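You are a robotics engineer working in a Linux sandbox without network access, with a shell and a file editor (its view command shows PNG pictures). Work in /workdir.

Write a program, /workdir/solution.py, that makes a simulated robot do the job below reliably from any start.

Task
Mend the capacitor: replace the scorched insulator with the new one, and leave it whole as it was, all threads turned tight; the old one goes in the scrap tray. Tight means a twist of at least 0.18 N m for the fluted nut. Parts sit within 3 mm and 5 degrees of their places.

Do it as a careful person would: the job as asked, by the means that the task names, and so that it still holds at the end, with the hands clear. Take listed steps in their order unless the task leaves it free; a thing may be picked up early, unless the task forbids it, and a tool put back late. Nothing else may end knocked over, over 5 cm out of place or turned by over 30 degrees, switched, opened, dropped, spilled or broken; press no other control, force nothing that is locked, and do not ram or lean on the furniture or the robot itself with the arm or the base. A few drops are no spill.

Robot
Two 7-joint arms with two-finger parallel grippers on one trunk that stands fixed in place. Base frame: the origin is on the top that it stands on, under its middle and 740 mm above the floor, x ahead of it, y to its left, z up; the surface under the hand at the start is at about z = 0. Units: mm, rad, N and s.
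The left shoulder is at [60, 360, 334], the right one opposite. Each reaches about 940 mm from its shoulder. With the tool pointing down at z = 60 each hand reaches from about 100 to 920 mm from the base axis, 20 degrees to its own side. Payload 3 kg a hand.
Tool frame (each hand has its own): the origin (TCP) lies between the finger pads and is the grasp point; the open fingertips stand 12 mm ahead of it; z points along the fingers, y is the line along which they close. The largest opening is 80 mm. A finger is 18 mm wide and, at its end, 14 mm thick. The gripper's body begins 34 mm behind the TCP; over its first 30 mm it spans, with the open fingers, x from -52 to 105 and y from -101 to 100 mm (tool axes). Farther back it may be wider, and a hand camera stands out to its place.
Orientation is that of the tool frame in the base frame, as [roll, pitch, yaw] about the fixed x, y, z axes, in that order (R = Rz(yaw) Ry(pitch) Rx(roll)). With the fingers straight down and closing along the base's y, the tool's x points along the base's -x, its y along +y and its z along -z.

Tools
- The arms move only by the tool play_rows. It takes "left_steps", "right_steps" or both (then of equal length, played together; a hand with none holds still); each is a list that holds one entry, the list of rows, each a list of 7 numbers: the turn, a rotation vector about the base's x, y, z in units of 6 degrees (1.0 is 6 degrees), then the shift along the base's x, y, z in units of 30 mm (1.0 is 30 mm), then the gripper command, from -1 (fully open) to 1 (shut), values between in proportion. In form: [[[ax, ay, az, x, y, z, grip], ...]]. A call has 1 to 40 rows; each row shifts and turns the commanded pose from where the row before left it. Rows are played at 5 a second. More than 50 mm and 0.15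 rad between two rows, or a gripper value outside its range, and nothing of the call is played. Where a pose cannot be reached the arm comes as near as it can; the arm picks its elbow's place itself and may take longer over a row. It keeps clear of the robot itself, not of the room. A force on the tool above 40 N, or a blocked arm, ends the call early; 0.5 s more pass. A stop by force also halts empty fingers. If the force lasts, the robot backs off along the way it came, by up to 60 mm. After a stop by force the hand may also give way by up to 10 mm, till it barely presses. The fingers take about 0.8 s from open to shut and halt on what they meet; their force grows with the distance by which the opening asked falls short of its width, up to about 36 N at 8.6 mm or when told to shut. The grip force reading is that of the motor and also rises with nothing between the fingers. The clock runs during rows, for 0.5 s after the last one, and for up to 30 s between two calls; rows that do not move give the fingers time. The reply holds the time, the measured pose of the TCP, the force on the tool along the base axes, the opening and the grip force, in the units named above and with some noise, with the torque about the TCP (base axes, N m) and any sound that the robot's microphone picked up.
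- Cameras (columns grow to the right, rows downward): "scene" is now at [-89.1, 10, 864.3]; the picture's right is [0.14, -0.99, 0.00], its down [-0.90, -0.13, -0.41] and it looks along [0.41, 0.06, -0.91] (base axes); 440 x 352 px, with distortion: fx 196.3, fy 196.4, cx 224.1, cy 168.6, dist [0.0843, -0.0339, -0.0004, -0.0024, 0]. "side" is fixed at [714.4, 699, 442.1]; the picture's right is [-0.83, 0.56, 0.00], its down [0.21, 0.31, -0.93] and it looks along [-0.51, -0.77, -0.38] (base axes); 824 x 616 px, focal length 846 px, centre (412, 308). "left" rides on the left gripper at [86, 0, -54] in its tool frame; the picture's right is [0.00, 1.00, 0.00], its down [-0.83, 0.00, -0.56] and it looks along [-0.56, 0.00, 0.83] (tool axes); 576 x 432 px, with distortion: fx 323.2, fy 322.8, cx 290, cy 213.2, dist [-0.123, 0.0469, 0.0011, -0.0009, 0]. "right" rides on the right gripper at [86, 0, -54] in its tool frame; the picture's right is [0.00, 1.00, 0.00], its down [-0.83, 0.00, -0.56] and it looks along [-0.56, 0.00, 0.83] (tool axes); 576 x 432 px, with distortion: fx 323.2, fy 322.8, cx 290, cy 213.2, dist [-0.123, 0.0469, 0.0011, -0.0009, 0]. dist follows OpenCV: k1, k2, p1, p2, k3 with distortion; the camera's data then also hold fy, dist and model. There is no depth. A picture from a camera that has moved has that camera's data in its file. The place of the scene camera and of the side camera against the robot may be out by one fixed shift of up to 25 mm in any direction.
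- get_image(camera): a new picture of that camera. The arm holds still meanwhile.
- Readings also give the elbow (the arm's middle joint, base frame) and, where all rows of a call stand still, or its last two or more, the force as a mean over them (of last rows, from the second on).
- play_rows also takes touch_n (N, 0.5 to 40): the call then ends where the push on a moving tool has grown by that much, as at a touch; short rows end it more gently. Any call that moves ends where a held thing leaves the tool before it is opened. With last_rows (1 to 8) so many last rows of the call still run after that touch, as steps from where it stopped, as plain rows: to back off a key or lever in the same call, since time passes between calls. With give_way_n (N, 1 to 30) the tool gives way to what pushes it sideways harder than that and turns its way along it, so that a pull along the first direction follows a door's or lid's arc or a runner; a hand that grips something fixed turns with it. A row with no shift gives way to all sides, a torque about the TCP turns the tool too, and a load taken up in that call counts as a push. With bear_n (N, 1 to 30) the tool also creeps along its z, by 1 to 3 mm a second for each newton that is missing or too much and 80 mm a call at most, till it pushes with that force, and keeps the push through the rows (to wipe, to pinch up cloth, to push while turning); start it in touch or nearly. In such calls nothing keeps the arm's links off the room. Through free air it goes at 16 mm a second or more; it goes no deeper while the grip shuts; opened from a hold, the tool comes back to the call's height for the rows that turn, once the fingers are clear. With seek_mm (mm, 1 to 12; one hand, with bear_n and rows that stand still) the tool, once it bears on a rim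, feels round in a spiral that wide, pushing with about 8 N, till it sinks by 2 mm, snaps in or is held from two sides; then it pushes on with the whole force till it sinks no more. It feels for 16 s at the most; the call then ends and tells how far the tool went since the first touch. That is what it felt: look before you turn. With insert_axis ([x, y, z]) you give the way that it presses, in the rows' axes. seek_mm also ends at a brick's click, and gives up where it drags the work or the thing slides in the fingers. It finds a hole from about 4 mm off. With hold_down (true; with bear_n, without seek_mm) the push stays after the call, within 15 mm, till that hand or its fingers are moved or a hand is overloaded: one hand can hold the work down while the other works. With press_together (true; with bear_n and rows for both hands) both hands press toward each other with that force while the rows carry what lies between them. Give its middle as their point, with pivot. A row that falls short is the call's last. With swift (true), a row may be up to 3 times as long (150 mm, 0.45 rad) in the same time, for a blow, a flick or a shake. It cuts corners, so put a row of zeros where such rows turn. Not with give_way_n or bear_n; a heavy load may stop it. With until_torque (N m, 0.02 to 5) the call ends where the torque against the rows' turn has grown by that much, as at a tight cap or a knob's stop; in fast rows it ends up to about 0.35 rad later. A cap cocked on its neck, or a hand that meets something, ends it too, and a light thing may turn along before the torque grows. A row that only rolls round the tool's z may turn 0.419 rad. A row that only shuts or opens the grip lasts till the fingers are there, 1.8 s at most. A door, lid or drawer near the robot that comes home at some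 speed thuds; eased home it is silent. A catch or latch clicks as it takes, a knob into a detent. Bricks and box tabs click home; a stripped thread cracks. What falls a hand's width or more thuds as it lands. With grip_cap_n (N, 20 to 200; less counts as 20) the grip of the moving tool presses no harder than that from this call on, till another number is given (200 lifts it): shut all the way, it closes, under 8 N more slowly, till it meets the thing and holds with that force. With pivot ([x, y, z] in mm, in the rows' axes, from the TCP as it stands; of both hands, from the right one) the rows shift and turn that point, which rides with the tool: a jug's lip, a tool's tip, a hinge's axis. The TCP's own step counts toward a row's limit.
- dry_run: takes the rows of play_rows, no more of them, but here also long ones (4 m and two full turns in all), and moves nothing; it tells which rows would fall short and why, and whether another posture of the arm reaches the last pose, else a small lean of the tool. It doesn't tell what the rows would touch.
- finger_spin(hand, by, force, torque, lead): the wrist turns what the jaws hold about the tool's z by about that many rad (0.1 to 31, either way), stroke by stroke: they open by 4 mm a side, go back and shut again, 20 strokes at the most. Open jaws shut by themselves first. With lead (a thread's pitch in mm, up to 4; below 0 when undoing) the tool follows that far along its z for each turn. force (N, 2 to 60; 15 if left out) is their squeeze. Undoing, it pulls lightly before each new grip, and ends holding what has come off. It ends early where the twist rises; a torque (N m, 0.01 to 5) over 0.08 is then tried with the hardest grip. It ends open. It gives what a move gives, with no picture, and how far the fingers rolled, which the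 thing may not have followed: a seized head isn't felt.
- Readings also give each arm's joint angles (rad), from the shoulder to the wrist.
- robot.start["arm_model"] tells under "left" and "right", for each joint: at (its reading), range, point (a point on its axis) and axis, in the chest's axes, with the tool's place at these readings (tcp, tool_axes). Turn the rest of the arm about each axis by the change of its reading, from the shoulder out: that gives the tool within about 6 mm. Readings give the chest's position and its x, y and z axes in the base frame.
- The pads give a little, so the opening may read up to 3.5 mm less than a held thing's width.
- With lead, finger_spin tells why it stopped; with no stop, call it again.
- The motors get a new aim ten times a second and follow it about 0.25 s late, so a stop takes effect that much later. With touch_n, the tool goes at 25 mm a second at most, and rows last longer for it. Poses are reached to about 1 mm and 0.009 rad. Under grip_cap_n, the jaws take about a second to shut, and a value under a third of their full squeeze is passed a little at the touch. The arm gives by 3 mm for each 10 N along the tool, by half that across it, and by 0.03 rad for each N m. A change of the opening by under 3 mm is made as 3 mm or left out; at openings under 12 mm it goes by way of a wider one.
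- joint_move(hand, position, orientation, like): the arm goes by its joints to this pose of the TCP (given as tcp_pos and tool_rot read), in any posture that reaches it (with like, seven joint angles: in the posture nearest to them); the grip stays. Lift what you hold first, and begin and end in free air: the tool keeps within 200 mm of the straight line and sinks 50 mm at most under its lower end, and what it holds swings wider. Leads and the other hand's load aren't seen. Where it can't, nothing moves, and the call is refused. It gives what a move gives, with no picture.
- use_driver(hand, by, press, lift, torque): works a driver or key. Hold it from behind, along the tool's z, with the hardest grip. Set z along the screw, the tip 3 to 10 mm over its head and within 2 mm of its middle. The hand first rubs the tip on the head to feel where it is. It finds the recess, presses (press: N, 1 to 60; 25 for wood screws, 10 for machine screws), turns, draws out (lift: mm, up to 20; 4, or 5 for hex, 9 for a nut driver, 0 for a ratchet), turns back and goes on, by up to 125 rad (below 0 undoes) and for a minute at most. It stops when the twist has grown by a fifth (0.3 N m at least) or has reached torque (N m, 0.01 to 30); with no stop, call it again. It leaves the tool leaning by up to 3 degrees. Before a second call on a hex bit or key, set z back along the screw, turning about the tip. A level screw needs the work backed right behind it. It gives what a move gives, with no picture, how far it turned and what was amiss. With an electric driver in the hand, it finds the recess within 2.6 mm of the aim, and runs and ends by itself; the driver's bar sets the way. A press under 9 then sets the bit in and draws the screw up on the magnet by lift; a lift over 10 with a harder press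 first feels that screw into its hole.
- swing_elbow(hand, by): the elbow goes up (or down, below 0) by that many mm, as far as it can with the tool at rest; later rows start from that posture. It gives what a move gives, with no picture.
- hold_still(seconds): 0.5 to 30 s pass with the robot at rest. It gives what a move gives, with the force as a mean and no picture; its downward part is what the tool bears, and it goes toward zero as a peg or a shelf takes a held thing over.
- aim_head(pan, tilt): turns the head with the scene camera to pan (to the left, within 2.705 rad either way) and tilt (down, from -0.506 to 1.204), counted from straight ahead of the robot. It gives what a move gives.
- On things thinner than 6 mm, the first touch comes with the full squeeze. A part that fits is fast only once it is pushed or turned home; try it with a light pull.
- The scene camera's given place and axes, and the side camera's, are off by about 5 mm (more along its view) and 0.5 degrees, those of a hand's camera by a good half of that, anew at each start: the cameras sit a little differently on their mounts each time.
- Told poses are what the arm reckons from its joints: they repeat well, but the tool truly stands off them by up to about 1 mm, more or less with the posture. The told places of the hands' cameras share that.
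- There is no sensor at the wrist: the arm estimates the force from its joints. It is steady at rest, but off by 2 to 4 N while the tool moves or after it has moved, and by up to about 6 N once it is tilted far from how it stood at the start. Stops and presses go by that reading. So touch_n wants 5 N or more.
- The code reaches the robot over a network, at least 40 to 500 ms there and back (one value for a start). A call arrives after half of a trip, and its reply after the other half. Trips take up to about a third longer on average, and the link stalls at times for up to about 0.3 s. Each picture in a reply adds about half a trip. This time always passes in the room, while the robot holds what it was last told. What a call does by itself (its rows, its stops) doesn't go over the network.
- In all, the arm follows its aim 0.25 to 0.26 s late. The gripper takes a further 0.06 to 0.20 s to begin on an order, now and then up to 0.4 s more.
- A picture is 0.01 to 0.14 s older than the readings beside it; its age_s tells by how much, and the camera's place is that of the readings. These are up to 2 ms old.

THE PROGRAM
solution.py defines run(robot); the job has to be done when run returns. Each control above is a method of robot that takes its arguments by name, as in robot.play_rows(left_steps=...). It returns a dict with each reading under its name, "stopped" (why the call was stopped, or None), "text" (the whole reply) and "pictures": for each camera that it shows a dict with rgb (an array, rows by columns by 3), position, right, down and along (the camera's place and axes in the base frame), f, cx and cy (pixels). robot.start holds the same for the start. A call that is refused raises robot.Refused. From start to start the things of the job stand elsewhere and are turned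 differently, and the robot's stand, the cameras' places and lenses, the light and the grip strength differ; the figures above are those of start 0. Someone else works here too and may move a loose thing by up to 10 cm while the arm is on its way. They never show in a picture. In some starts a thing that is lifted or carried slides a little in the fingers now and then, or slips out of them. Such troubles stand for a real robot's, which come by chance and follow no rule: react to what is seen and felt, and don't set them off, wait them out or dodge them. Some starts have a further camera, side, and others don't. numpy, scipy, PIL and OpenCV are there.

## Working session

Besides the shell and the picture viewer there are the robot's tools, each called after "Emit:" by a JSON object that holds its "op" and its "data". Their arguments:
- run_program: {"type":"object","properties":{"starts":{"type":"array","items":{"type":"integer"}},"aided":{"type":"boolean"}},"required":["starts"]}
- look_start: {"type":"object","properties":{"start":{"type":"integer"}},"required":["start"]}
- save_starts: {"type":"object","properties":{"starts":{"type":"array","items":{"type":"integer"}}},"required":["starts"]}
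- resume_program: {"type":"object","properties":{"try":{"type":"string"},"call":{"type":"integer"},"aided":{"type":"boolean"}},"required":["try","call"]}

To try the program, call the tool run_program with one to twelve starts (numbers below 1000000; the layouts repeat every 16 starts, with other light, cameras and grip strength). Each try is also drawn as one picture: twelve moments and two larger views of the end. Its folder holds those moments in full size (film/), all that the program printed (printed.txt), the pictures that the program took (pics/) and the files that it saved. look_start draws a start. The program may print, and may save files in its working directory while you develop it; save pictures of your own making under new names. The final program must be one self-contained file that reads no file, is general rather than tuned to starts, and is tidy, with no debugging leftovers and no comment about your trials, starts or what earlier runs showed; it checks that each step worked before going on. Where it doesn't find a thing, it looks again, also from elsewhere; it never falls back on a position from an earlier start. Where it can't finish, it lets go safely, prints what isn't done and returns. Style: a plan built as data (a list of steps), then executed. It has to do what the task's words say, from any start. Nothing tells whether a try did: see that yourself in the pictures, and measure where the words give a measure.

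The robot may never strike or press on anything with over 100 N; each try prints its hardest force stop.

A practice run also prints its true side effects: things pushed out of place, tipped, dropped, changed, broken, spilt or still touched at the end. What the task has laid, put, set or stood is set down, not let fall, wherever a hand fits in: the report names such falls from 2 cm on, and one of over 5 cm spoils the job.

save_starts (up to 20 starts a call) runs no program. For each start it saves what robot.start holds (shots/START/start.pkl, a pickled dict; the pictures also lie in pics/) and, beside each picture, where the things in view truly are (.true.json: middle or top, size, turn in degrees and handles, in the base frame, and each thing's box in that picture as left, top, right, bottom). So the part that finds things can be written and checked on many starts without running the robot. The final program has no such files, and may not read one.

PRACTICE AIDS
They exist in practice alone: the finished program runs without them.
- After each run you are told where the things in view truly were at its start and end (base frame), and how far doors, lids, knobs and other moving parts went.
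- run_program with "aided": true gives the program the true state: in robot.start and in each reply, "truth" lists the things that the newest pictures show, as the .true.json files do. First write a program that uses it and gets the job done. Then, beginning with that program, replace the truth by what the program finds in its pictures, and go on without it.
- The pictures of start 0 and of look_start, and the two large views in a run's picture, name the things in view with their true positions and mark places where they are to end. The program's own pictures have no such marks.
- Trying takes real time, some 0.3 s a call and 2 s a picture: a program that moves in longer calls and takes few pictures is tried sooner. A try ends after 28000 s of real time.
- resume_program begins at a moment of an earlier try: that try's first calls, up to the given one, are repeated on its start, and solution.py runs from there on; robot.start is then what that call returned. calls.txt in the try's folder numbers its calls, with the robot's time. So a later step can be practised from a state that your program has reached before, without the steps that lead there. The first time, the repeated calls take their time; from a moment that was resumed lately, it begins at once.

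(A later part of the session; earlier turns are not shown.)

```bash
cd /workdir; cat src/c_bench.py
```

```text
# ---------------------------------------------------------------- the bench

XS, YS = np.arange(-40.0, 800, 4), np.arange(-560.0, 640, 4)
CELLS = lattice(XS, YS).reshape(len(XS), len(YS), 2)
OUTLOOKS = ((400, 60, -0.6), (480, -40, 0.1), (330, -60, 1.5), (250, 220, 1.9))   # spot on the table, hand's yaw
UNKNOWN_HEIGHT = 30   # how high anything may stand that the program doesn't know of
TOO_AWKWARD = 200.0   # the cost from which a place is a last resort
BEYOND_DOUBT = 0.68   # the support from which no other reading of the pictures needs to be weighed


def cell_values(values, points):
    i, j = (np.clip(np.rint((points[..., k] - t[0]) / 4).astype(int), 0, len(t) - 1) for k, t in enumerate((XS, YS)))
    return values[i, j]


def seen_from(pose, xy):
    """Points of the table in the frame of the pose."""
    return (xy[..., :2] - pose[:2]) @ frame(pose * TURN)[:2, :2]


def gap_to(thing, xy):
    """How far these points of the table lie outside the thing's footprint; below 0 inside it."""
    return (np.abs(seen_from(thing.pose, xy)) - np.array([thing.kind.length, thing.kind.width]) / 2).max(-1)


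def relief(pose, kind, solids, margin):
    """A map of how high the solids of a thing at this pose stand, each widened by the margin."""
    heights = np.full(CELLS.shape[:2], -np.inf)
    near = np.abs(CELLS - pose[:2]).max(-1) < 0.6 * kind.length + 2 * margin + 30
    local = seen_from(pose, CELLS[near])
    tops = np.max([solid.heights(local, margin) for solid in bodies(solids)], 0)
    heights[near] = pose[2] + tops + local @ frame(pose)[2, :2]
    return heights


def wound_ways(pose, step):
    """The pose, turned about its own z by all whole steps that the wrist could follow."""
    turns = step * np.arange(-math.ceil(8 / step), math.ceil(8 / step) + 1)
    return compose(pose + (wrap(pose[3]) - pose[3]) * TURN, pose_at(yaw=turns))


class Bench:
    """What is where, how to see it, and how to get about among it. The right arm does all the work."""

    def __init__(self, robot):
        self.robot = robot
        self.arm, self.idle_arm = Arm(robot, "right"), Arm(robot, "left")
        self.arm.pillars = pillars_about(self.idle_arm)
        self.leaflet = Thing("leaflet", LEAFLET)
        self.capacitor = Thing("capacitor", CHASSIS)
        self.tray = Thing("scrap tray", TRAY)
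        self.things = {thing.name: thing for thing in (
            self.leaflet, self.capacitor, self.tray,
            Thing("new insulator", NEW_INSULATOR, seat=(0, 48)),
            Thing("scorched insulator", OLD_INSULATOR, seat=(0, 48), mounted=True),
            Thing("terminal plate", TERMINAL_PLATE, seat=(0, 53), mounted=True),
            Thing("clamp bridge", BRIDGE, seat=(0, 59), mounted=True),
            Thing("first nut", NUT, seat=(STUDS[0], 69), mounted=True),
            Thing("second nut", NUT, seat=(STUDS[1], 69), mounted=True))}
        self.bare = None   # a map of the bare table
        self.work_yaw = 0.0   # the hand's yaw for the work at the capacitor
        self.twist = 0.0   # turns the hand a little for each new go, so that it sees things from elsewhere
        self.dead_ends = []   # places that the hand has failed to get to in this step

    # what is where

    def mounted(self):
        return [thing for thing in self.things.values() if thing.mounted]

    def standing(self):
        """The things that are known to lie about by themselves."""
        return [thing for thing in self.things.values()
                if thing.pose is not None and not thing.mounted and thing is not self.arm.load]

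    def seat_of(self, part, chassis=None):
        return compose(self.capacitor.pose if chassis is None else chassis, pose_at(part.seat[0], 0, part.seat[1]))

    def pose_of(self, thing):
        return self.seat_of(thing) + pose_at(z=thing.lift, pitch=thing.tilt) if thing.mounted else thing.pose

    def shape(self, thing):
        solids = list(thing.kind.solids)
        for part in self.mounted() if thing is self.capacitor else ():
            z = part.seat[1] + part.lift
            solids += [replace(solid, x=solid.x + part.seat[0], bottom=solid.bottom + z, top=solid.top + z)
                       for solid in bodies(part.kind.solids)]
        return solids

    def levels(self, thing, xy, reach):
        """The heights at which the thing could lie within reach of xy."""
        levels = [REST_HEIGHT, 0.0] if thing.kind is NEW_INSULATOR else [0.0]
        for other, level in ((self.tray, TRAY_FLOOR), (self.capacitor, BASE_TOP)):
            if thing.seat and thing.pose is not None and other.pose is not None and gap_to(other, xy) < reach:
                levels.append(level)
        return levels

    def resting_pose(self, thing):
        """The thing's pose at the height of what it lies on, if that is known, or of a plate's lower long edge."""
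        pose = self.pose_of(thing)
        if thing.seat and thing.kind.grip.play:
            pose = (pose - abs(math.sin(pose[5])) * thing.kind.width / 2 * UP) * [1, 1, 1, 1, 1, 0]
        level = min(self.levels(thing, pose, 0), key=lambda z: abs(z - pose[2]))
        near_enough = 2.5 if thing.fell else 6 + 2 * self.arm.doubt
        return at_height(pose, level) if abs(level - pose[2]) < near_enough else pose

    def heights(self, margin, without=()):
        """A map of how high the things stand, each widened by the margin."""
        heights = np.full(CELLS.shape[:2], -np.inf)
        for thing in self.standing():
            if all(thing.name != other.name for other in without):
                heights = np.maximum(heights, relief(thing.pose, thing.kind, self.shape(thing), margin))
        return heights

    def doubtful(self, points, low=10.0):
        """Which of the points lie low over a spot that is neither bare table nor taken by a known thing."""
        return cell_values(~self.bare & np.isinf(self.heights(4)), points) & (points[..., 2] < low)

    def floor(self, places, points, margin, without=(), ground=-6.0):
        """For each place the height under which these points of the hand, or the forearm, would meet something."""
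        wrists = self.arm.flanges(places) - 90 * np.hypot(places[..., 4], places[..., 5])[..., None] * UP
        points = np.concatenate([spread_out(places, points), spread_out(wrists, FOREARM)], -2)
        heights = np.maximum(self.heights(margin, without), ground)
        return places[..., 2] + (cell_values(heights, points) - points[..., 2]).max(-1)

    def safe_level(self, places):
        """For each place the height at which the hand and its load pass well over everything."""
        return self.floor(places, self.arm.underside(), 15, ground=UNKNOWN_HEIGHT) + 15

    def tried_in_vain(self, places):
        """A cost for each place that is like one that the hand has failed to get to."""
        return TOO_AWKWARD * sum(mismatch(places * (1 - UP), place * (1 - UP)) < 35 for place in self.dead_ends)

    def awkwardness(self, places, points, without=(), rise=100.0):
        """A cost for how near the hand comes to the robot and to things at these places; infinite where it can't go."""
        clearance = self.arm.clearance(places, rise)
        costs = np.where(clearance > 3, 1.5 * np.maximum(25 - clearance, 0), np.inf) + self.tried_in_vain(places)
        for margin, cost in ((3, np.inf), (8, 60), (16, 20)):
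            able = np.flatnonzero(np.isfinite(costs))
            costs[able[self.floor(places[able], points, margin, without) > places[able, 2] + 1.5]] += cost
        return costs

    # getting about

    def route(self, goal, *then):
        """A path over everything to above the goal that the arm can follow, and on to the places then; or None."""
        arm, ways = self.arm, self.arm.ways_to(goal)
        levels, apart = self.safe_level(ways), distance(ways[:, :, None], ways[:, None])
        ways[..., 2] = np.maximum(ways[..., 2], (levels[:, None] - np.maximum(apart - 100, 0)).max(-1))
        end = at_height(goal, max(goal[2], levels[0, -1]))
        ways = np.array([[(arm.goal + way[0]) / 2, *way, end] for way in ways])
        costs = ways[..., 2].mean(1) + 2 * np.arange(len(ways)) + np.maximum(8 - arm.clearance(ways), 0).sum(1)
        for way in ways[[*costs.argsort()[:3], -1]]:
            trial = [way[0], *way[1:-2:2], *way[-2:], *then]
            if arm.rows_in_reach(trial) == len(trial):
                return way[1:]
        return None

    def rise(self, z):
        """Go straight up to z, feeling the way out from among things."""
        arm = self.arm
        clear = min(z, self.floor(arm.goal, arm.underside(), 3, ground=17) + 3)
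        if clear > arm.goal[2] + 1 and arm.feel(clear, force=12) and arm.feel(clear, pace=2, force=12):
            raise Setback("the hand was held back on its way up")
        if z > arm.goal[2] + 1:
            arm.follow(at_height(arm.goal, z), pace=20)

    def come_clear(self):
        self.rise(self.safe_level(self.arm.goal))

    @contextmanager
    def trying(self, place):
        """Note the place as a dead end, if the way there ends in a setback other than a slip."""
        load = self.arm.load
        try:
            yield
        except Setback:
            if self.arm.load is load:
                self.dead_ends.append(place)
            raise

    def travel(self, goal):
        """Go over everything to the goal, or as near above it as things allow."""
        arm, path = self.arm, self.route(goal)
        if path is None:
            raise Setback("the hand has no way past the rest of the robot")
        self.rise(path[0, 2])
        with self.trying(goal):
            arm.follow(*path)
        if arm.goal[2] > self.floor(arm.goal, arm.underside(), 30, ground=0) + 35:
            arm.straighten()

    def choose(self, places, costs, purpose):
        """The cheapest of the places that the arm can get to."""
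        costs = costs + 4 * np.abs(places[:, 3] - self.arm.goal[3])
        for _ in range(6):
            if not np.isfinite(costs).any():
                break
            best = places[costs.argmin()]
            if self.route(best + 30 * UP, best) is not None:
                return best
            costs[mismatch(places, best) < 22] = np.inf
        raise Setback(f"the hand has no way to {purpose}")

    # seeing

    def look_at(self, spot, z, yaw, ahead=25.0, aside=0.0):
        """Take a picture with the spot about that far ahead of the hand and to either side of it."""
        arm = self.arm
        x, y, yaws = lattice(ahead + np.arange(-30, 121, 15), np.arange(-165, 166, 15),
                             yaw + np.arange(-40, 41) * math.pi / 16).T
        places = compose(pose_at(*spot[:2], z, yaws), pose_at(-x, -y))
        costs = (np.abs(x - ahead) + 1.5 * np.abs(np.abs(y) - aside) + 70 * np.abs(wrap(yaws - yaw))
                 + 0.05 * distance(places, arm.goal) + np.where(arm.clearance(places) > 12, 0, np.inf))
        places, costs = places[costs.argsort()[:4000]], np.sort(costs)[:4000]
        costs += 3 * np.maximum(self.safe_level(places) - z, 0) + self.tried_in_vain(places)
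        self.travel(self.choose(places, costs, "look from"))
        return arm.look()

    def hidden_by(self, view, things):
        """The view with these things in the way."""
        return view.screened_by([(inverse(view.hand) @ frame(self.pose_of(thing)), bodies(self.shape(thing)))
                                 for thing in things])

    def seen_past(self, view, thing):
        """The view with all that may hide the thing: fingers, load, leaflet and capacitor."""
        if self.arm.load:
            view = view.screened_by([(frame(self.arm.hold), bodies(self.arm.load.kind.solids))])
        return self.hidden_by(view, [other for other in (self.leaflet, self.capacitor)
                                     if other is not thing and other in self.standing()])

    def believable(self, thing, pose):
        """Whether the thing would lie on something at this pose, and not where something else is."""
        for other in [self.leaflet] if thing.fell else [self.leaflet, self.capacitor]:
            if other is not thing and other.pose is not None and gap_to(other, pose) < 8 and thing is not self.leaflet:
                return False
        twins = [self.pose_of(other) for other in self.standing() + self.mounted()
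                 if other.name != thing.name and thing.seat and other.seat and other.seat[1] == thing.seat[1]]
        borne = np.abs(np.subtract(self.levels(thing, pose, 0), pose[2])).min() < 6 + 2 * self.arm.doubt
        return (borne or thing.fell) and all(np.linalg.norm(pose[:3] - twin[:3]) > 12 for twin in twins)

    def lying_poses(self, thing, views, middle, reach):
        """Poses within reach of middle at which the views suggest the thing, lying level on whatever is there."""
        def allowed(pose):
            return pose[2] in self.levels(thing, pose, 10) and self.believable(thing, pose)

        return [pose for level in self.levels(thing, middle, reach)
                for pose in likely_poses(views, thing.kind, at_height(middle, level), reach, allowed)]

    def candidates(self, thing, views, reach):
        """Fits (support, pose) of the thing in the views: where it was, else round about there."""
        last, kind, solids, spread = thing.pose, thing.kind, self.shape(thing), leeway(thing.kind, self.arm.doubt)
        starts = []
        if last is not None and not thing.lost:
            support, pose = fit(views, solids, on_table, last, spread)
            if support > BEYOND_DOUBT:
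                yield support, pose
            starts = [last + pose_at(*shift) for shift in kind.grain * lattice((-1, 0, 1), (-1, 0, 1))]
        middle = last * LEVEL if last is not None and reach < 300 else pose_at(350, 50, 0, -math.pi / 2)
        yield from best_fits(views, solids, on_table, starts + self.lying_poses(thing, views, middle, reach), spread)

    def recognise(self, thing, views, reach=130.0):
        """Look for the thing in the views, within reach of where it was last. Returns whether it was found."""
        kind, last, views = thing.kind, thing.pose, [self.seen_past(view, thing) for view in views]
        for support, pose in self.candidates(thing, views, reach):
            as_known = last is not None and not thing.lost and distance(pose, last) < 15
            if (support > kind.sure * (0.6 if len(views) == len(OUTLOOKS) else 1.0)
                    and self.believable(thing, pose) and (as_known or has_hue(views, kind, pose))):
                if last is not None and kind.period:
                    pose = compose(pose, kind.period * round((last[3] - pose[3]) / kind.period) * TURN)
                thing.pose, thing.lost = pose, False
                if thing is self.capacitor and self.arm.doubt < 2:
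                    self.pinpoint_studs(views)
                return True
        return False

    def pinpoint_studs(self, views):
        """Refine the capacitor's pose from its chassis alone, as the parts have some play on the studs."""
        views = [self.hidden_by(view, self.mounted()) for view in views]
        support, pose = fit(views, CHASSIS.solids, on_table, self.capacitor.pose, pose_at(1, 1, 0.5, 0.01), (3, 2, 2))
        if support > 0.45:
            self.capacitor.pose = pose

    def survey(self, *things):
        """Look over the whole table, each time from a little elsewhere, for the things and for bare table."""
        outlooks = sorted(OUTLOOKS, key=lambda outlook: outlook[2], reverse=bool(self.arm.goal[3] > 0.8))
        views = [self.look_at((x, y), 400, yaw + self.twist, ahead=110) for x, y, yaw in outlooks]
        missing = [thing.name for thing in things if not self.recognise(thing, views, reach=420)]
        if missing:
            raise Setback("not found: " + ", ".join(missing))
        beside = [spread_out(thing.pose, thing.kind.border[:, :2] + 30 * thing.kind.border[:, 2:4])
                  for thing in self.standing() if thing is not self.leaflet]
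        borne = np.vstack([spread_out(thing.pose, footprint(thing.kind, 40)[:, :2]) for thing in self.standing()]
                          + [self.idle_arm.shoulder[:2] + 60, self.arm.shoulder[:2] - 60])
        amid = ((CELLS > borne.min(0)) & (CELLS < borne.max(0))).all(-1)
        self.bare = amid & bare_table([self.seen_past(view, None) for view in views], XS, YS, np.vstack(beside))

    def hunt(self, thing):
        """Look for a thing that isn't where it was: from higher up, from other sides, then all over."""
        aside, yaw = 120.0 if self.arm.load else 0.0, self.arm.goal[3] + self.twist
        for turn in (0.0, 2.1, -2.1):
            if self.recognise(thing, [self.look_at(thing.pose, 260, yaw + turn, ahead=50, aside=aside)], reach=200):
                return
        thing.lost |= bool(thing.seat)
        self.survey(thing)

    def slanted_fits(self, part, views):
        """Fits of a part that is right side up, but may lie at any height and slant round about where it was last."""
        kind, middle = attitudes(part.kind)[0], part.pose * LEVEL
        slants = pose_at(0, 0, 0, 0, *lattice((-0.15, 0, 0.15), (-0.3, 0, 0.3)).T) if kind.period else np.zeros((1, 6))
        searches, starts = [(kind, 0), (kind, 14), (kind, 28)], []
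        if gap_to(self.tray, middle) < 100:
            searches.append((replace(kind, tint=np.negative(TRAY.tint)), TRAY_FLOOR))
        if gap_to(self.capacitor, middle) < 100:
            searches += [(kind, 50), (kind, 70), (kind, 90)]
            starts = [self.seat_of(part) + slant + lift * UP for lift in (0, 6, 12, 18) for slant in slants
                      if not slant[5]]
        for looks, level in searches:
            starts += likely_poses(views, looks, at_height(middle, level), 170, partial(self.believable, part))
        spread = leeway(kind, 1.0) + 4 * UP + slants[-1] / 3
        fits = best_fits(views, kind.solids, on_table, starts, spread)
        starts = [pose * LEVEL + slant + rise * UP for _, pose in fits[:3] for slant in slants for rise in (0, 6)]
        return fits + best_fits(views, kind.solids, on_table, starts, spread)

    def find_fallen(self, part, views):
        """Look for a part that has fallen, whichever way up. Returns whether it was found."""
        (upright, *tumbled), views = attitudes(part.kind), [self.seen_past(view, part) for view in views]
        fits = [(*found, upright) for found in self.slanted_fits(part, views)]
        for kind in tumbled:
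            starts = self.lying_poses(replace(part, kind=kind), views, part.pose * LEVEL, 170)
            starts += [start + math.pi * TURN for start in starts if kind.period > math.pi]
            fits += [(*found, kind) for found in best_fits(views, kind.solids, on_table, starts, leeway(kind, 1.0))]
        # An upturned nut has all the edges of an upright one, and the rim of its collar besides.
        collars = [found for found in fits if found[2] is UPTURNED_NUT and found[0] > BEYOND_DOUBT]
        fits.sort(key=lambda found: distance(found[1], part.pose) / 1000 - found[0])
        for support, pose, kind in collars + fits:
            heights = spread_out(pose, footprint(kind))[:, 2]
            if (support > kind.sure and heights.min() > -5 and self.believable(part, pose)
                    and has_hue(views, kind, pose)):
                part.kind, part.pose, part.lost = kind, pose if np.ptp(heights) > 4 else pose * LEVEL, False
                return True
        return False

    def track_down(self, part):
        """Find a part that has fallen: back on the studs, or anywhere else."""
        dropped_at, yaw = part.pose, self.arm.goal[3] + self.twist
        for widely in (False, True):
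            if widely:
                self.survey(part)
            views = [self.look_at(part.pose, 220, yaw + turn, ahead=45) for turn in (0.0, 2.1, -2.1)]
            if gap_to(self.capacitor, part.pose) < 100:
                self.recognise(self.capacitor, views)
            if self.find_fallen(part, views):
                return self.note_if_mounted(part)
            part.pose, part.lost = dropped_at, True
        raise Setback(f"the {part.name} has fallen and is not to be seen")

    def note_if_mounted(self, part):
        """Note whether a part that has fallen is on the studs, and how. A nut may even be in its thread."""
        seat, is_nut = self.seat_of(part), part.kind is NUT
        turn = wrap(part.pose[3] - seat[3], math.pi) * (not is_nut)
        lift, pitch = part.pose[2] - seat[2], part.pose[4] * math.cos(part.pose[3] - seat[3])
        if distance(part.pose, seat) < 3.5 and abs(turn) < 0.06 and -4 < lift < STUD_TOP - seat[2] - 2:
            part.mounted, part.lift, part.tilt = True, max(lift, 0.0), pitch
            part.fell = not is_nut or lift > THREAD_LENGTH - 2

    def miss(self, part):
        """Note that a part is not on its seat after all."""
        part.pose, part.mounted, part.lost, part.fell = self.seat_of(part), False, True, True
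        raise Setback(f"the {part.name} is not to be seen on its seat")

    def sight(self, thing, view):
        """Update the thing's pose from the view. Returns whether it was about where it was thought to be."""
        before = thing.pose
        if not self.recognise(thing, [view]):
            self.hunt(thing)
            return False
        return mismatch(at_height(thing.pose, before[2]), before) < 22

    def calibrate(self, thing):
        """Find how the hand's camera truly sits, from pictures of one thing from all sides."""
        arm, views, poses, first_yaw = self.arm, [], [], self.arm.goal[3] + self.twist
        for z, turn in ((260, 0.0), (180, 1.5), (150, 3.0), (180, -1.5), (140, 0.0)):
            view = self.look_at(thing.pose, z, first_yaw + turn, ahead=35)
            if self.sight(thing, view):
                views.append(self.seen_past(view, thing))
                poses.append(thing.pose)
            elif poses and distance(thing.pose, poses[-1]) > 25:
                views, poses = [], []
        if len(views) < 4:
            raise Setback(f"too few good pictures of the {thing.name} to calibrate the camera")
        equations = [np.hstack([-np.eye(3)[:, :2], view.hand[:3, :3]]) for view in views] + [0.05 * np.eye(5)[2:]]
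        sides = [-pose[:3] for pose in poses] + [np.zeros(3)]
        x, y, *shift = np.linalg.lstsq(np.vstack(equations), np.concatenate(sides), rcond=None)[0]
        support, found = fit(views, self.shape(thing),
                             lambda p, view: inverse(view.hand @ frame(p[6:]) @ arm.mount) @ frame(p[:6]),
                             np.append(pose_at(x, y, 0, poses[-1][3]), pose_at(*shift)),
                             np.append(pose_at(3, 3, 0, 0.03), pose_at(3, 3, 3, 0.006, 0.006, 0.006)), (6, 4, 3, 2, 2))
        if support < 0.65:
            raise Setback("the pictures for the camera's calibration do not agree")
        arm.mount, arm.doubt, thing.pose = frame(found[6:]) @ arm.mount, 1.0, found[:6]

    def check_hold(self, view):
        """Measure how the load sits in the fingers. Returns whether the picture shows that clearly."""
        arm, kind = self.arm, self.arm.load.kind
        spread = pose_at(3, 0.7, 2, 0.02, 0.04, 0.01) if kind.period else pose_at(0.1, 0.7, 3, 0, 0.01)
        support, hold = fit([view], kind.solids, in_hand, arm.hold, spread)
        if support < 0.7:
            xs, zs = ticks(-18, 18, 3) if kind.grip.play else (-3, 0, 3), ticks(-15, 9, 3)
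            slides = lattice(xs, zs, (-0.2, -0.1, -0.05, 0, 0.05, 0.1, 0.2) if kind.period else [0])
            starts = [arm.hold + pose_at(x, 0, z, 0, pitch) for x, z, pitch in slides]
            support, hold = max((support, hold), best_fits([view], kind.solids, in_hand, starts, spread)[0],
                                key=lambda found: found[0])
        if support > kind.sure:
            arm.hold = hold
        return support > kind.sure

    def in_place(self, part, view):
        """Whether the view shows the part on its seat."""
        seat = self.seat_of(part)
        view = self.hidden_by(view, [other for other in self.mounted() if other.seat[1] > part.seat[1]])
        support, pose = fit([view], part.kind.solids, on_table, seat, pose_at(1, 1, 0, 0.01))
        return support > 0.4 and mismatch(pose, seat) < 3.2
```

```bash
cd /workdir; cat src/d_handling.py
```

```text
# ---------------------------------------------------------------- handling

LEANS = (0.0, -0.2, 0.25, 0.5, -0.45)   # how the hand may lean about the line along which its jaws close
LEAN_LIMITS = (-0.55, 0.85)              # beyond which its body meets the table before the fingers do
LOWEST_OVER_STUD = STUD_TOP - 32         # for the TCP, where the gripper's body is over a stud


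class Handling(Bench):
    """Picking parts up, setting them down and turning nuts."""

    # picking up

    def overhangs(self, thing):
        """Whether the fingers can reach down past the thing's underside."""
        return self.resting_pose(thing)[2] > BASE_TOP and not thing.fell

    def grasps(self, thing):
        """The places at which the hand could take the thing, and how awkward each is."""
        kind, grip, pose = thing.kind, thing.kind.grip, self.resting_pose(thing)
        free = bool(thing.seat) and not thing.mounted
        play = grip.play or 5 * (free and kind is NUT)
        slide, lean = lattice(ticks(-play, play, 5), LEANS if free else [0]).T
        height = grip.height - grip.spare * self.overhangs(thing) + tip_depth(lean) - tip_depth(0)
        ways = wound_ways(pose, math.pi if grip.play else 0.05)
        places = compose(ways[:, None], pose_at(slide, 0, height, 0, lean)).reshape(-1, 6)
        costs = np.tile((3 if grip.play else 20) * np.abs(slide) + 60 * (lean != 0) + 200 * np.abs(lean), len(ways))
        costs += 25 * np.abs(np.sin(places[:, 3] - pose[3])) * bool(kind.period)
        tipped = places[:, 4] + kind.tipping[0] * np.cos((places[:, 3] - pose[3]) * bool(kind.period))
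        costs[(tipped < LEAN_LIMITS[0]) | (tipped > LEAN_LIMITS[1])] = np.inf
        costs += TOO_AWKWARD * self.doubtful(spread_out(places, fingertips(grip.opening))).any(-1)
        points = np.vstack([hand_underside(grip.opening), fingertips(grip.width - 10)])
        costs += 5 * self.doubtful(spread_out(places, points[points[:, 2] > 30]), UNKNOWN_HEIGHT).sum(-1)
        own = (thing, self.capacitor) if thing.mounted else (thing,)
        return places, costs + self.awkwardness(places, points, own)

    def home_in(self, thing, grasp):
        """Come down over the grasp, correcting it from pictures. Returns it, or None if the thing has moved."""
        arm, offset = self.arm, relative(self.resting_pose(thing), grasp)
        self.come_clear()
        arm.set_jaws(thing.kind.grip.opening)
        self.travel(grasp + 95 * UP)
        for above in (95, 40):
            if arm.goal[2] > grasp[2] + above + 1:
                with self.trying(grasp):
                    arm.follow(at_height(grasp, arm.goal[2]))
                    if arm.feel(grasp[2] + above) and arm.feel(grasp[2] + above, pace=2):
                        raise Setback(f"the hand met something above the {thing.name}")
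            if not self.sight(self.capacitor if thing.mounted else thing, arm.look()):
                return None
            grasp = compose(self.resting_pose(thing), offset)
        return grasp

    def approach(self, thing, grasps=None):
        """Bring the open fingers round the thing."""
        arm, grasps = self.arm, grasps or self.grasps
        for _ in range(5):
            if not np.isfinite(grasps(thing)[1]).any():
                self.hunt(self.capacitor if thing.mounted else thing)
            grasp = self.home_in(thing, self.choose(*grasps(thing), f"grip the {thing.name}"))
            if grasp is None:
                continue
            with self.trying(grasp):
                arm.settle(grasp + 40 * UP)
                arm.feel(grasp[2] + 6)
                for _ in range(2):
                    if not arm.feel(grasp[2], pace=2) or arm.goal[2] < grasp[2] + 2:
                        return
                raise Setback(f"the fingers met something on their way round the {thing.name}")
        raise Setback(f"the {thing.name} was not where the pictures had shown it")

    def slides(self, part):
        """Poses to which nothing bars a part from sliding, and how awkward it is to get it there and take it."""
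        pose, heights = part.pose, self.heights(2, [part])
        underside = spread_out(pose, footprint(part.kind, -3))
        for angle in pose[3] + np.arange(12) * math.pi / 6:
            shifts = pose_at(*np.outer(heading(angle), np.arange(5, 205, 5)))
            swept = underside + shifts[:, None, :3]
            under = cell_values(heights, swept).max(1)
            toil = np.cumsum(1 + 20 * self.doubtful(swept).mean(1))
            for k in np.flatnonzero(np.maximum.accumulate(under) < underside[:, 2].max() + 6)[3::4]:
                there = pose + shifts[k] if under[k] > 0 else at_height(pose * LEVEL + shifts[k], 0.0)
                cost = self.grasps(replace(part, pose=there))[1].min()
                yield there, cost + toil[k]
                if cost < 20:
                    break

    def drag_to(self, part, there):
        """The least awkward drag of the part to there by the shut fingers: its cost, and where it begins and ends."""
        kind, reach = part.kind, max(part.kind.length / 2 - 14, 0)
        spots = [x for x in ticks(-reach, reach, 18) if kind is not TERMINAL_PLATE or abs(x) > 30]
        x, yaw, lean = lattice(spots, np.arange(-8, 9) * math.pi / 8, LEANS[:4]).T
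        tops = pose_at(x, 0, 6 if kind is TERMINAL_PLATE else kind.height)
        hands = pose_at(0, 0, tip_depth(lean), yaw + self.arm.azimuth(part.pose), lean)
        stages = np.linspace(*(compose(pose, tops) * [1, 1, 1, 0, 0, 0] + hands for pose in (part.pose, there)), 5)
        costs = np.max([self.awkwardness(places, hand_underside(0), [part]) for places in stages], 0)
        costs += 0.5 * np.abs(x) + 100 * np.abs(lean) + 4 * np.abs(yaw)
        return costs.min(), *stages[[0, -1], costs.argmin()]

    def best_drag(self, part):
        """Where to begin and end a drag that makes the part easier to take; None if there is no call or no way."""
        present, options = self.grasps(part)[1].min(), []
        if present < TOO_AWKWARD or part.mounted or spread_out(part.pose, footprint(part.kind))[:, 2].min() > 18:
            return None
        for there, cost in self.slides(part):
            if cost < present:
                toil, start, end = self.drag_to(part, there)
                options.append((cost + toil / 2, start, end))
        for cost, start, end in sorted(options, key=lambda option: option[0])[:8]:
            if cost < present and self.route(start + 30 * UP, start, end) is not None:
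                return start, end
        return None

    def drag(self, part, start, end):
        """Drag the part along with the shut fingers on its top, and see where it has got to."""
        arm = self.arm
        self.come_clear()
        arm.set_jaws(0.0)
        self.travel(start + 30 * UP)
        part.lost = part.fell = True
        with self.trying(start):
            arm.settle(start + 25 * UP)
            if abs(arm.touch_down(start[2])) > 5:
                raise Setback(f"the fingers did not come down on the {part.name}")
            arm.drag(at_height(end - start, 0.0))
        part.pose = part.pose + pose_at(*(arm.goal - start)[:2])
        self.come_clear()
        arm.set_jaws(80.0)
        self.track_down(part)

    def pick(self, part):
        arm = self.arm
        for _ in range(4):
            ends = self.best_drag(part)
            if ends is None:
                break
            self.drag(part, *ends)
        self.approach(part)
        if part.kind.grip.spare and not self.overhangs(part):
            arm.touch_down(arm.goal[2])
            arm.ease_off()
        arm.shut_on(part)
        self.lift_off(part)

    def lift_off(self, part):
        """Lift the gripped part clear of the studs or of what it lay on."""
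        arm, was_mounted, low = self.arm, part.mounted, self.arm.goal[2]
        part.pose = self.resting_pose(part)
        arm.take_up(part)
        if was_mounted and part.tilt:
            arm.play(paced([arm.goal, arm.places_for(compose(arm.goal, arm.hold) * LEVEL)], 2, 0.02))
        part.tilt = 0.0
        clear = low + (self.capacitor.pose[2] + STUD_TOP + 10 - part.pose[2] if was_mounted else 25)
        if arm.feel(clear, pace=4, force=12):
            arm.feel(arm.goal[2] - 3, pace=2)
            if arm.feel(clear, pace=2, force=14):
                arm.feel(low, pace=2)
                arm.let_go()
                part.mounted = was_mounted
                raise Setback(f"the {part.name} would not come away")
        part.lift = 0.0

    def sits_well(self):
        """Whether the load is held right side up, level, by its middle and deep enough."""
        kind, clear = self.arm.load.kind, self.check_hold(self.arm.look())
        x, _, z, _, pitch, roll = self.arm.hold
        return (clear and abs(x) < (36 if kind.grip.play else 4) and max(abs(pitch), abs(roll)) < 0.07
                and max(2 - kind.height, -24) < z + tip_depth(0) < 14 and not any(kind.tipping))

    def fetch(self, part):
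        """Get the part into the hand, level and by its middle, if need be by way of the table."""
        for _ in range(6):
            lay_aslant = abs(self.pose_of(part)[5]) > 0.1 and part.fell
            if not self.arm.load:
                self.pick(part)
            if self.sits_well() and not lay_aslant:
                return
            self.lay_aside(part)
        raise Setback(f"the {part.name} would not sit well in the fingers")

    # setting down

    def berths(self, part):
        """The poses on bare table at which the hand can lay and take the part, and how awkward each is."""
        def jaws(kind):
            return Box(22, kind.grip.opening + 28, 0, 1)

        kind, free = part.kind, self.bare & np.isinf(self.heights(6, [part]))
        for other in self.things.values():
            if other is not part and other.berth is not None:
                free &= np.isinf(relief(other.berth, other.kind, [*other.kind.solids, jaws(other.kind)], 4))
        room = cv2.distanceTransform(free.astype(np.uint8), cv2.DIST_L2, 5) * 4
        x, y = CELLS[::3, ::3][room[::3, ::3] > kind.width / 2 + 6].T
        yaws = self.arm.azimuth(pose_at(x, y)) + np.arange(-4, 12)[:, None] * math.pi / 8
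        poses = pose_at(x, y, 0, yaws).reshape(-1, 6)
        needed = np.vstack([footprint(kind), lattice((-11, 11), np.array([-0.5, 0.5]) * jaws(kind).width, [0])])
        elbow_room = cell_values(room, spread_out(poses, needed)).min(-1)
        poses, elbow_room = poses[elbow_room > 5], elbow_room[elbow_room > 5]
        clearance = self.arm.clearance(poses + kind.grip.height * UP, rise=110)
        costs = (0.15 * distance(poses, self.capacitor.pose) + 3 * np.abs(poses[:, 3] - self.work_yaw)
                 + 2 * np.maximum(24 - elbow_room, 0) + 0.6 * np.maximum(80 - clearance, 0)
                 + 0.6 * np.maximum(150 - gap_to(self.leaflet, poses), 0))
        likely = np.concatenate([costs.argsort()[:1500], costs.argsort()[1500::13]])
        poses, costs = poses[likely], costs[likely]
        return poses, costs + self.awkwardness(poses + kind.grip.height * UP, hand_underside(kind.grip.opening), [part])

    def set_down(self, place, level, rise=1.8, gap=14.0):
        """Lower the load at the place onto the level, and let go. Returns False if it met something else."""
        arm, part = self.arm, self.arm.load
        self.travel(place + 30 * UP)
        self.check_hold(arm.look())
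        if arm.touch_down(arm.lowered_to(level, place)[2]) > 5:
            return False
        arm.ease_off(rise)
        arm.let_go(gap)
        part.pose[2] = level
        part.lost = part.fell = any(part.kind.tipping)
        self.rise(arm.goal[2] + 40)
        return True

    def lay_aside(self, part):
        """Set the held part down on bare table, where the hand can take it again. One that has tumbled is tipped."""
        arm = self.arm
        for _ in range(4):
            poses, costs = self.berths(part)
            turn = pose_at(0, 0, 0, math.pi * round(arm.hold[3] / math.pi), *part.kind.tipping)
            places, points = arm.lowered_to(0.0, arm.places_for(poses + turn)), arm.underside()
            costs += 5 * self.doubtful(spread_out(places, points[points[:, 2] > 30]), UNKNOWN_HEIGHT).sum(-1)
            place = self.choose(places, costs + self.awkwardness(places, points), f"lay the {part.name} aside")
            if self.set_down(place, 0.0):
                if part.lost:
                    self.track_down(part)
                part.berth = part.pose
                return
            self.bare &= distance(CELLS, place) > part.kind.length / 2 + 30
        raise Setback(f"the {part.name} met something wherever it was to be laid")

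    def aim_at(self, thing, options):
        """Choose among the places that options() offers at the thing, after a look at it from beside the load."""
        purpose = f"bring the {self.arm.load.name} to the {thing.name}"
        for _ in range(4):
            if not np.isfinite(options()[1]).any():
                self.hunt(thing)
            if self.sight(thing, self.look_at(thing.pose, 150, self.choose(*options(), purpose)[3], aside=105)):
                return self.choose(*options(), purpose)
        raise Setback(f"the {thing.name} was not where the pictures had shown it")

    def tray_places(self):
        """The places at which the hand could lay its load into the tray, and how awkward each is."""
        arm, ways, slides = self.arm, wound_ways(self.tray.pose, math.pi), ticks(-22, 22, 4)
        places = arm.lowered_to(TRAY_FLOOR, arm.places_for(compose(ways[:, None], pose_at(slides)).reshape(-1, 6)))
        return places, np.tile(np.abs(slides), len(ways)) + self.awkwardness(places, arm.underside(), [self.tray])

    def seat_places(self):
        """The places at which the hand could seat its load, and how awkward each is."""
        arm, period = self.arm, self.arm.load.kind.period
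        seats = wound_ways(self.seat_of(arm.load), period or 0.05)
        places, reversed_ = arm.places_for(seats), np.abs(wrap(seats[:, 3] - self.capacitor.pose[3])) * bool(period)
        return places, 12 * reversed_ + self.awkwardness(places, arm.underside(), [self.capacitor], rise=60)

    def lower_onto_studs(self, part):
        """Thread the held part onto the studs and lower it as far as it goes."""
        arm, is_nut = self.arm, part.kind is NUT
        turn = compose(self.aim_at(self.capacitor, self.seat_places), arm.hold)[3] - self.capacitor.pose[3]

        def over_seat(height):
            return arm.places_for(self.seat_of(part) + height * UP + turn * TURN)

        studs = STUD_TOP - part.seat[1]
        self.travel(over_seat(studs + 15))
        view = arm.look()
        if not self.check_hold(view):
            raise Setback(f"the {part.name} has shifted in the fingers")
        if is_nut and not self.sight(self.capacitor, view):
            raise Setback("the capacitor has moved")
        arm.settle(over_seat(studs + 7))
        if arm.bear_down(over_seat(studs - 8)[2]) and arm.place[2] > over_seat(studs - 5)[2]:
            arm.seek()
        if arm.place[2] > over_seat(studs - 5)[2]:
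            raise Setback(f"the {part.name} did not find the studs")
        rest = over_seat((THREAD_LENGTH + 1) * is_nut)[2]
        if abs(arm.hold[0]) > 18 and rest < LOWEST_OVER_STUD:
            rest = LOWEST_OVER_STUD
            arm.bear_down(rest)
        else:
            arm.touch_down(rest)
        if arm.place[2] > rest + 4:
            raise Setback(f"the {part.name} stuck {arm.place[2] - rest:.0f} mm above its seat")
        if is_nut and arm.place[2] < rest - 4:
            self.come_clear()
            self.lay_aside(part)
            part.kind = UPTURNED_NUT
            raise Setback(f"the {part.name} slid past its thread, as it would upside down")

    # nuts

    def sweeps(self, nut, chassis=None, margin=0.0):
        """The unbroken runs of places through which the hand can roll on the nut."""
        places = wound_ways(self.seat_of(nut, chassis) + NUT.grip.height * UP, 0.05)
        able = self.arm.clearance(places, rise=10) > margin
        able &= self.floor(places, hand_underside(NUT.grip.opening), 10, [self.capacitor]) < places[:, 2]
        return [places[first:last] for first, last in np.flatnonzero(np.diff([0, *able, 0])).reshape(-1, 2)]

    def turning_grasps(self, nut):
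        """Like the grasps, but the more awkward the less the hand can roll from there."""
        places, costs = self.grasps(nut)
        span = np.zeros(len(places))
        for run in self.sweeps(nut):
            span[(places[:, 3] > run[0, 3] - 0.01) & (places[:, 3] < run[-1, 3] + 0.01)] = np.ptp(run[:, 3])
        return places, costs + 100 / (span + 0.1)

    def stroke_range(self, nut):
        """With the fingers round the nut: the least and the most yaw that the hand can roll to."""
        arm, ends = self.arm, []
        run = min(self.sweeps(nut), key=lambda run: np.abs(run[:, 3] - arm.goal[3]).min(), default=[arm.goal])
        for end in (run[0][3], run[-1][3]):
            way = np.linspace(arm.goal, pose_at(*arm.goal[:3], end), 38)
            ends.append(way[max(arm.rows_in_reach(way) - 1, 0), 3])
        spare = 0.1 + 0.05 * (ends[1] - ends[0])
        low, high = ends[0] + spare, ends[1] - spare
        if high - low < 0.4:
            raise Setback(f"the hand has no room to turn the {nut.name}")
        return low, min(high, low + 4.4)

    def measure_lift(self, nut):
        """With the open fingers round the nut: see how far above its seat it stands."""
        view, capacitor = self.arm.look(), self.capacitor
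        support, pose = fit([view], self.shape(capacitor), on_table, capacitor.pose, pose_at(2, 2, 0.5, 0.02))
        if support < 0.35 or distance(pose, capacitor.pose) > 5:
            raise Setback("the capacitor has moved")
        capacitor.pose = pose
        self.pinpoint_studs([view])
        seat = self.seat_of(nut)
        view = view.screened_by([(inverse(view.hand) @ frame(seat), [Peg(2.9, 0, STUD_TOP - nut.seat[1])])])
        starts = [seat + lift * UP for lift in (nut.lift, 0, 2, 4, 6, 8)]
        support, pose = best_fits([view], NUT.solids, on_table, starts, pose_at(0.05, 0.05, 2))[0]
        if support < 0.35:
            self.miss(nut)
        nut.lift = float(np.clip(pose[2] - seat[2], 0, THREAD_LENGTH + 1))

    def reach_round(self, nut, yaw):
        """Roll the open fingers about the nut to the yaw, and centre them on it."""
        self.arm.roll(yaw)
        self.arm.settle(pose_at(*self.pose_of(nut)[:3], yaw) + NUT.grip.height * UP, within=0.8)

    def stroke(self, nut, start, end, press=0.0):
        """Grip the nut at the yaw start and turn it to end, following its thread."""
        arm = self.arm
        self.reach_round(nut, start)
        arm.shut_on(nut)
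        lift = float(np.clip(nut.lift + (end - start) * PITCH / (2 * math.pi), 0, THREAD_LENGTH + 0.5))
        if press:
            arm.play([arm.goal - press * UP])
        arm.roll(end, np.clip(lift - nut.lift, -0.2 * abs(end - start), 0.2 * abs(end - start)))
        nut.lift = lift

    def unscrew(self, nut):
        """Turn the nut off its stud and lift it away."""
        arm = self.arm
        self.approach(nut, self.turning_grasps)
        low, high = self.stroke_range(nut)
        self.measure_lift(nut)
        unseen = 0.0
        for _ in range(math.ceil(20 * math.pi / (high - low))):
            self.stroke(nut, low, high)
            if nut.lift > THREAD_LENGTH - 1:
                place, z = arm.goal, arm.place[2]
                if not arm.feel(place[2] + 6, pace=1, force=6.5) and arm.place[2] > z + 4:
                    nut.lift += arm.place[2] - z
                    return self.lift_off(nut)
                arm.play(paced([arm.goal, place], 2, 1))
            arm.set_jaws(NUT.grip.opening - 2)
            unseen += high - low
            if unseen > 8:
                unseen = 0.0
                self.measure_lift(nut)
        raise Setback(f"the {nut.name} did not come off its stud")

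    def run_down(self, nut, low, high):
        """With the fingers round the nut: turn it down its thread till it is nearly home."""
        for _ in range(12):
            self.measure_lift(nut)
            if nut.lift < 0.8:
                return
            turn = min((nut.lift - 0.4) / PITCH * 2 * math.pi, 2 * 4.4)
            strokes = math.ceil(turn / (high - low) - 0.01)
            for _ in range(strokes):
                self.stroke(nut, high, high - turn / strokes, press=1.0 if nut.lift > THREAD_LENGTH - 1.5 else 0.0)
                self.arm.set_jaws(NUT.grip.opening - 2)
        raise Setback(f"the {nut.name} did not run down its thread")
```

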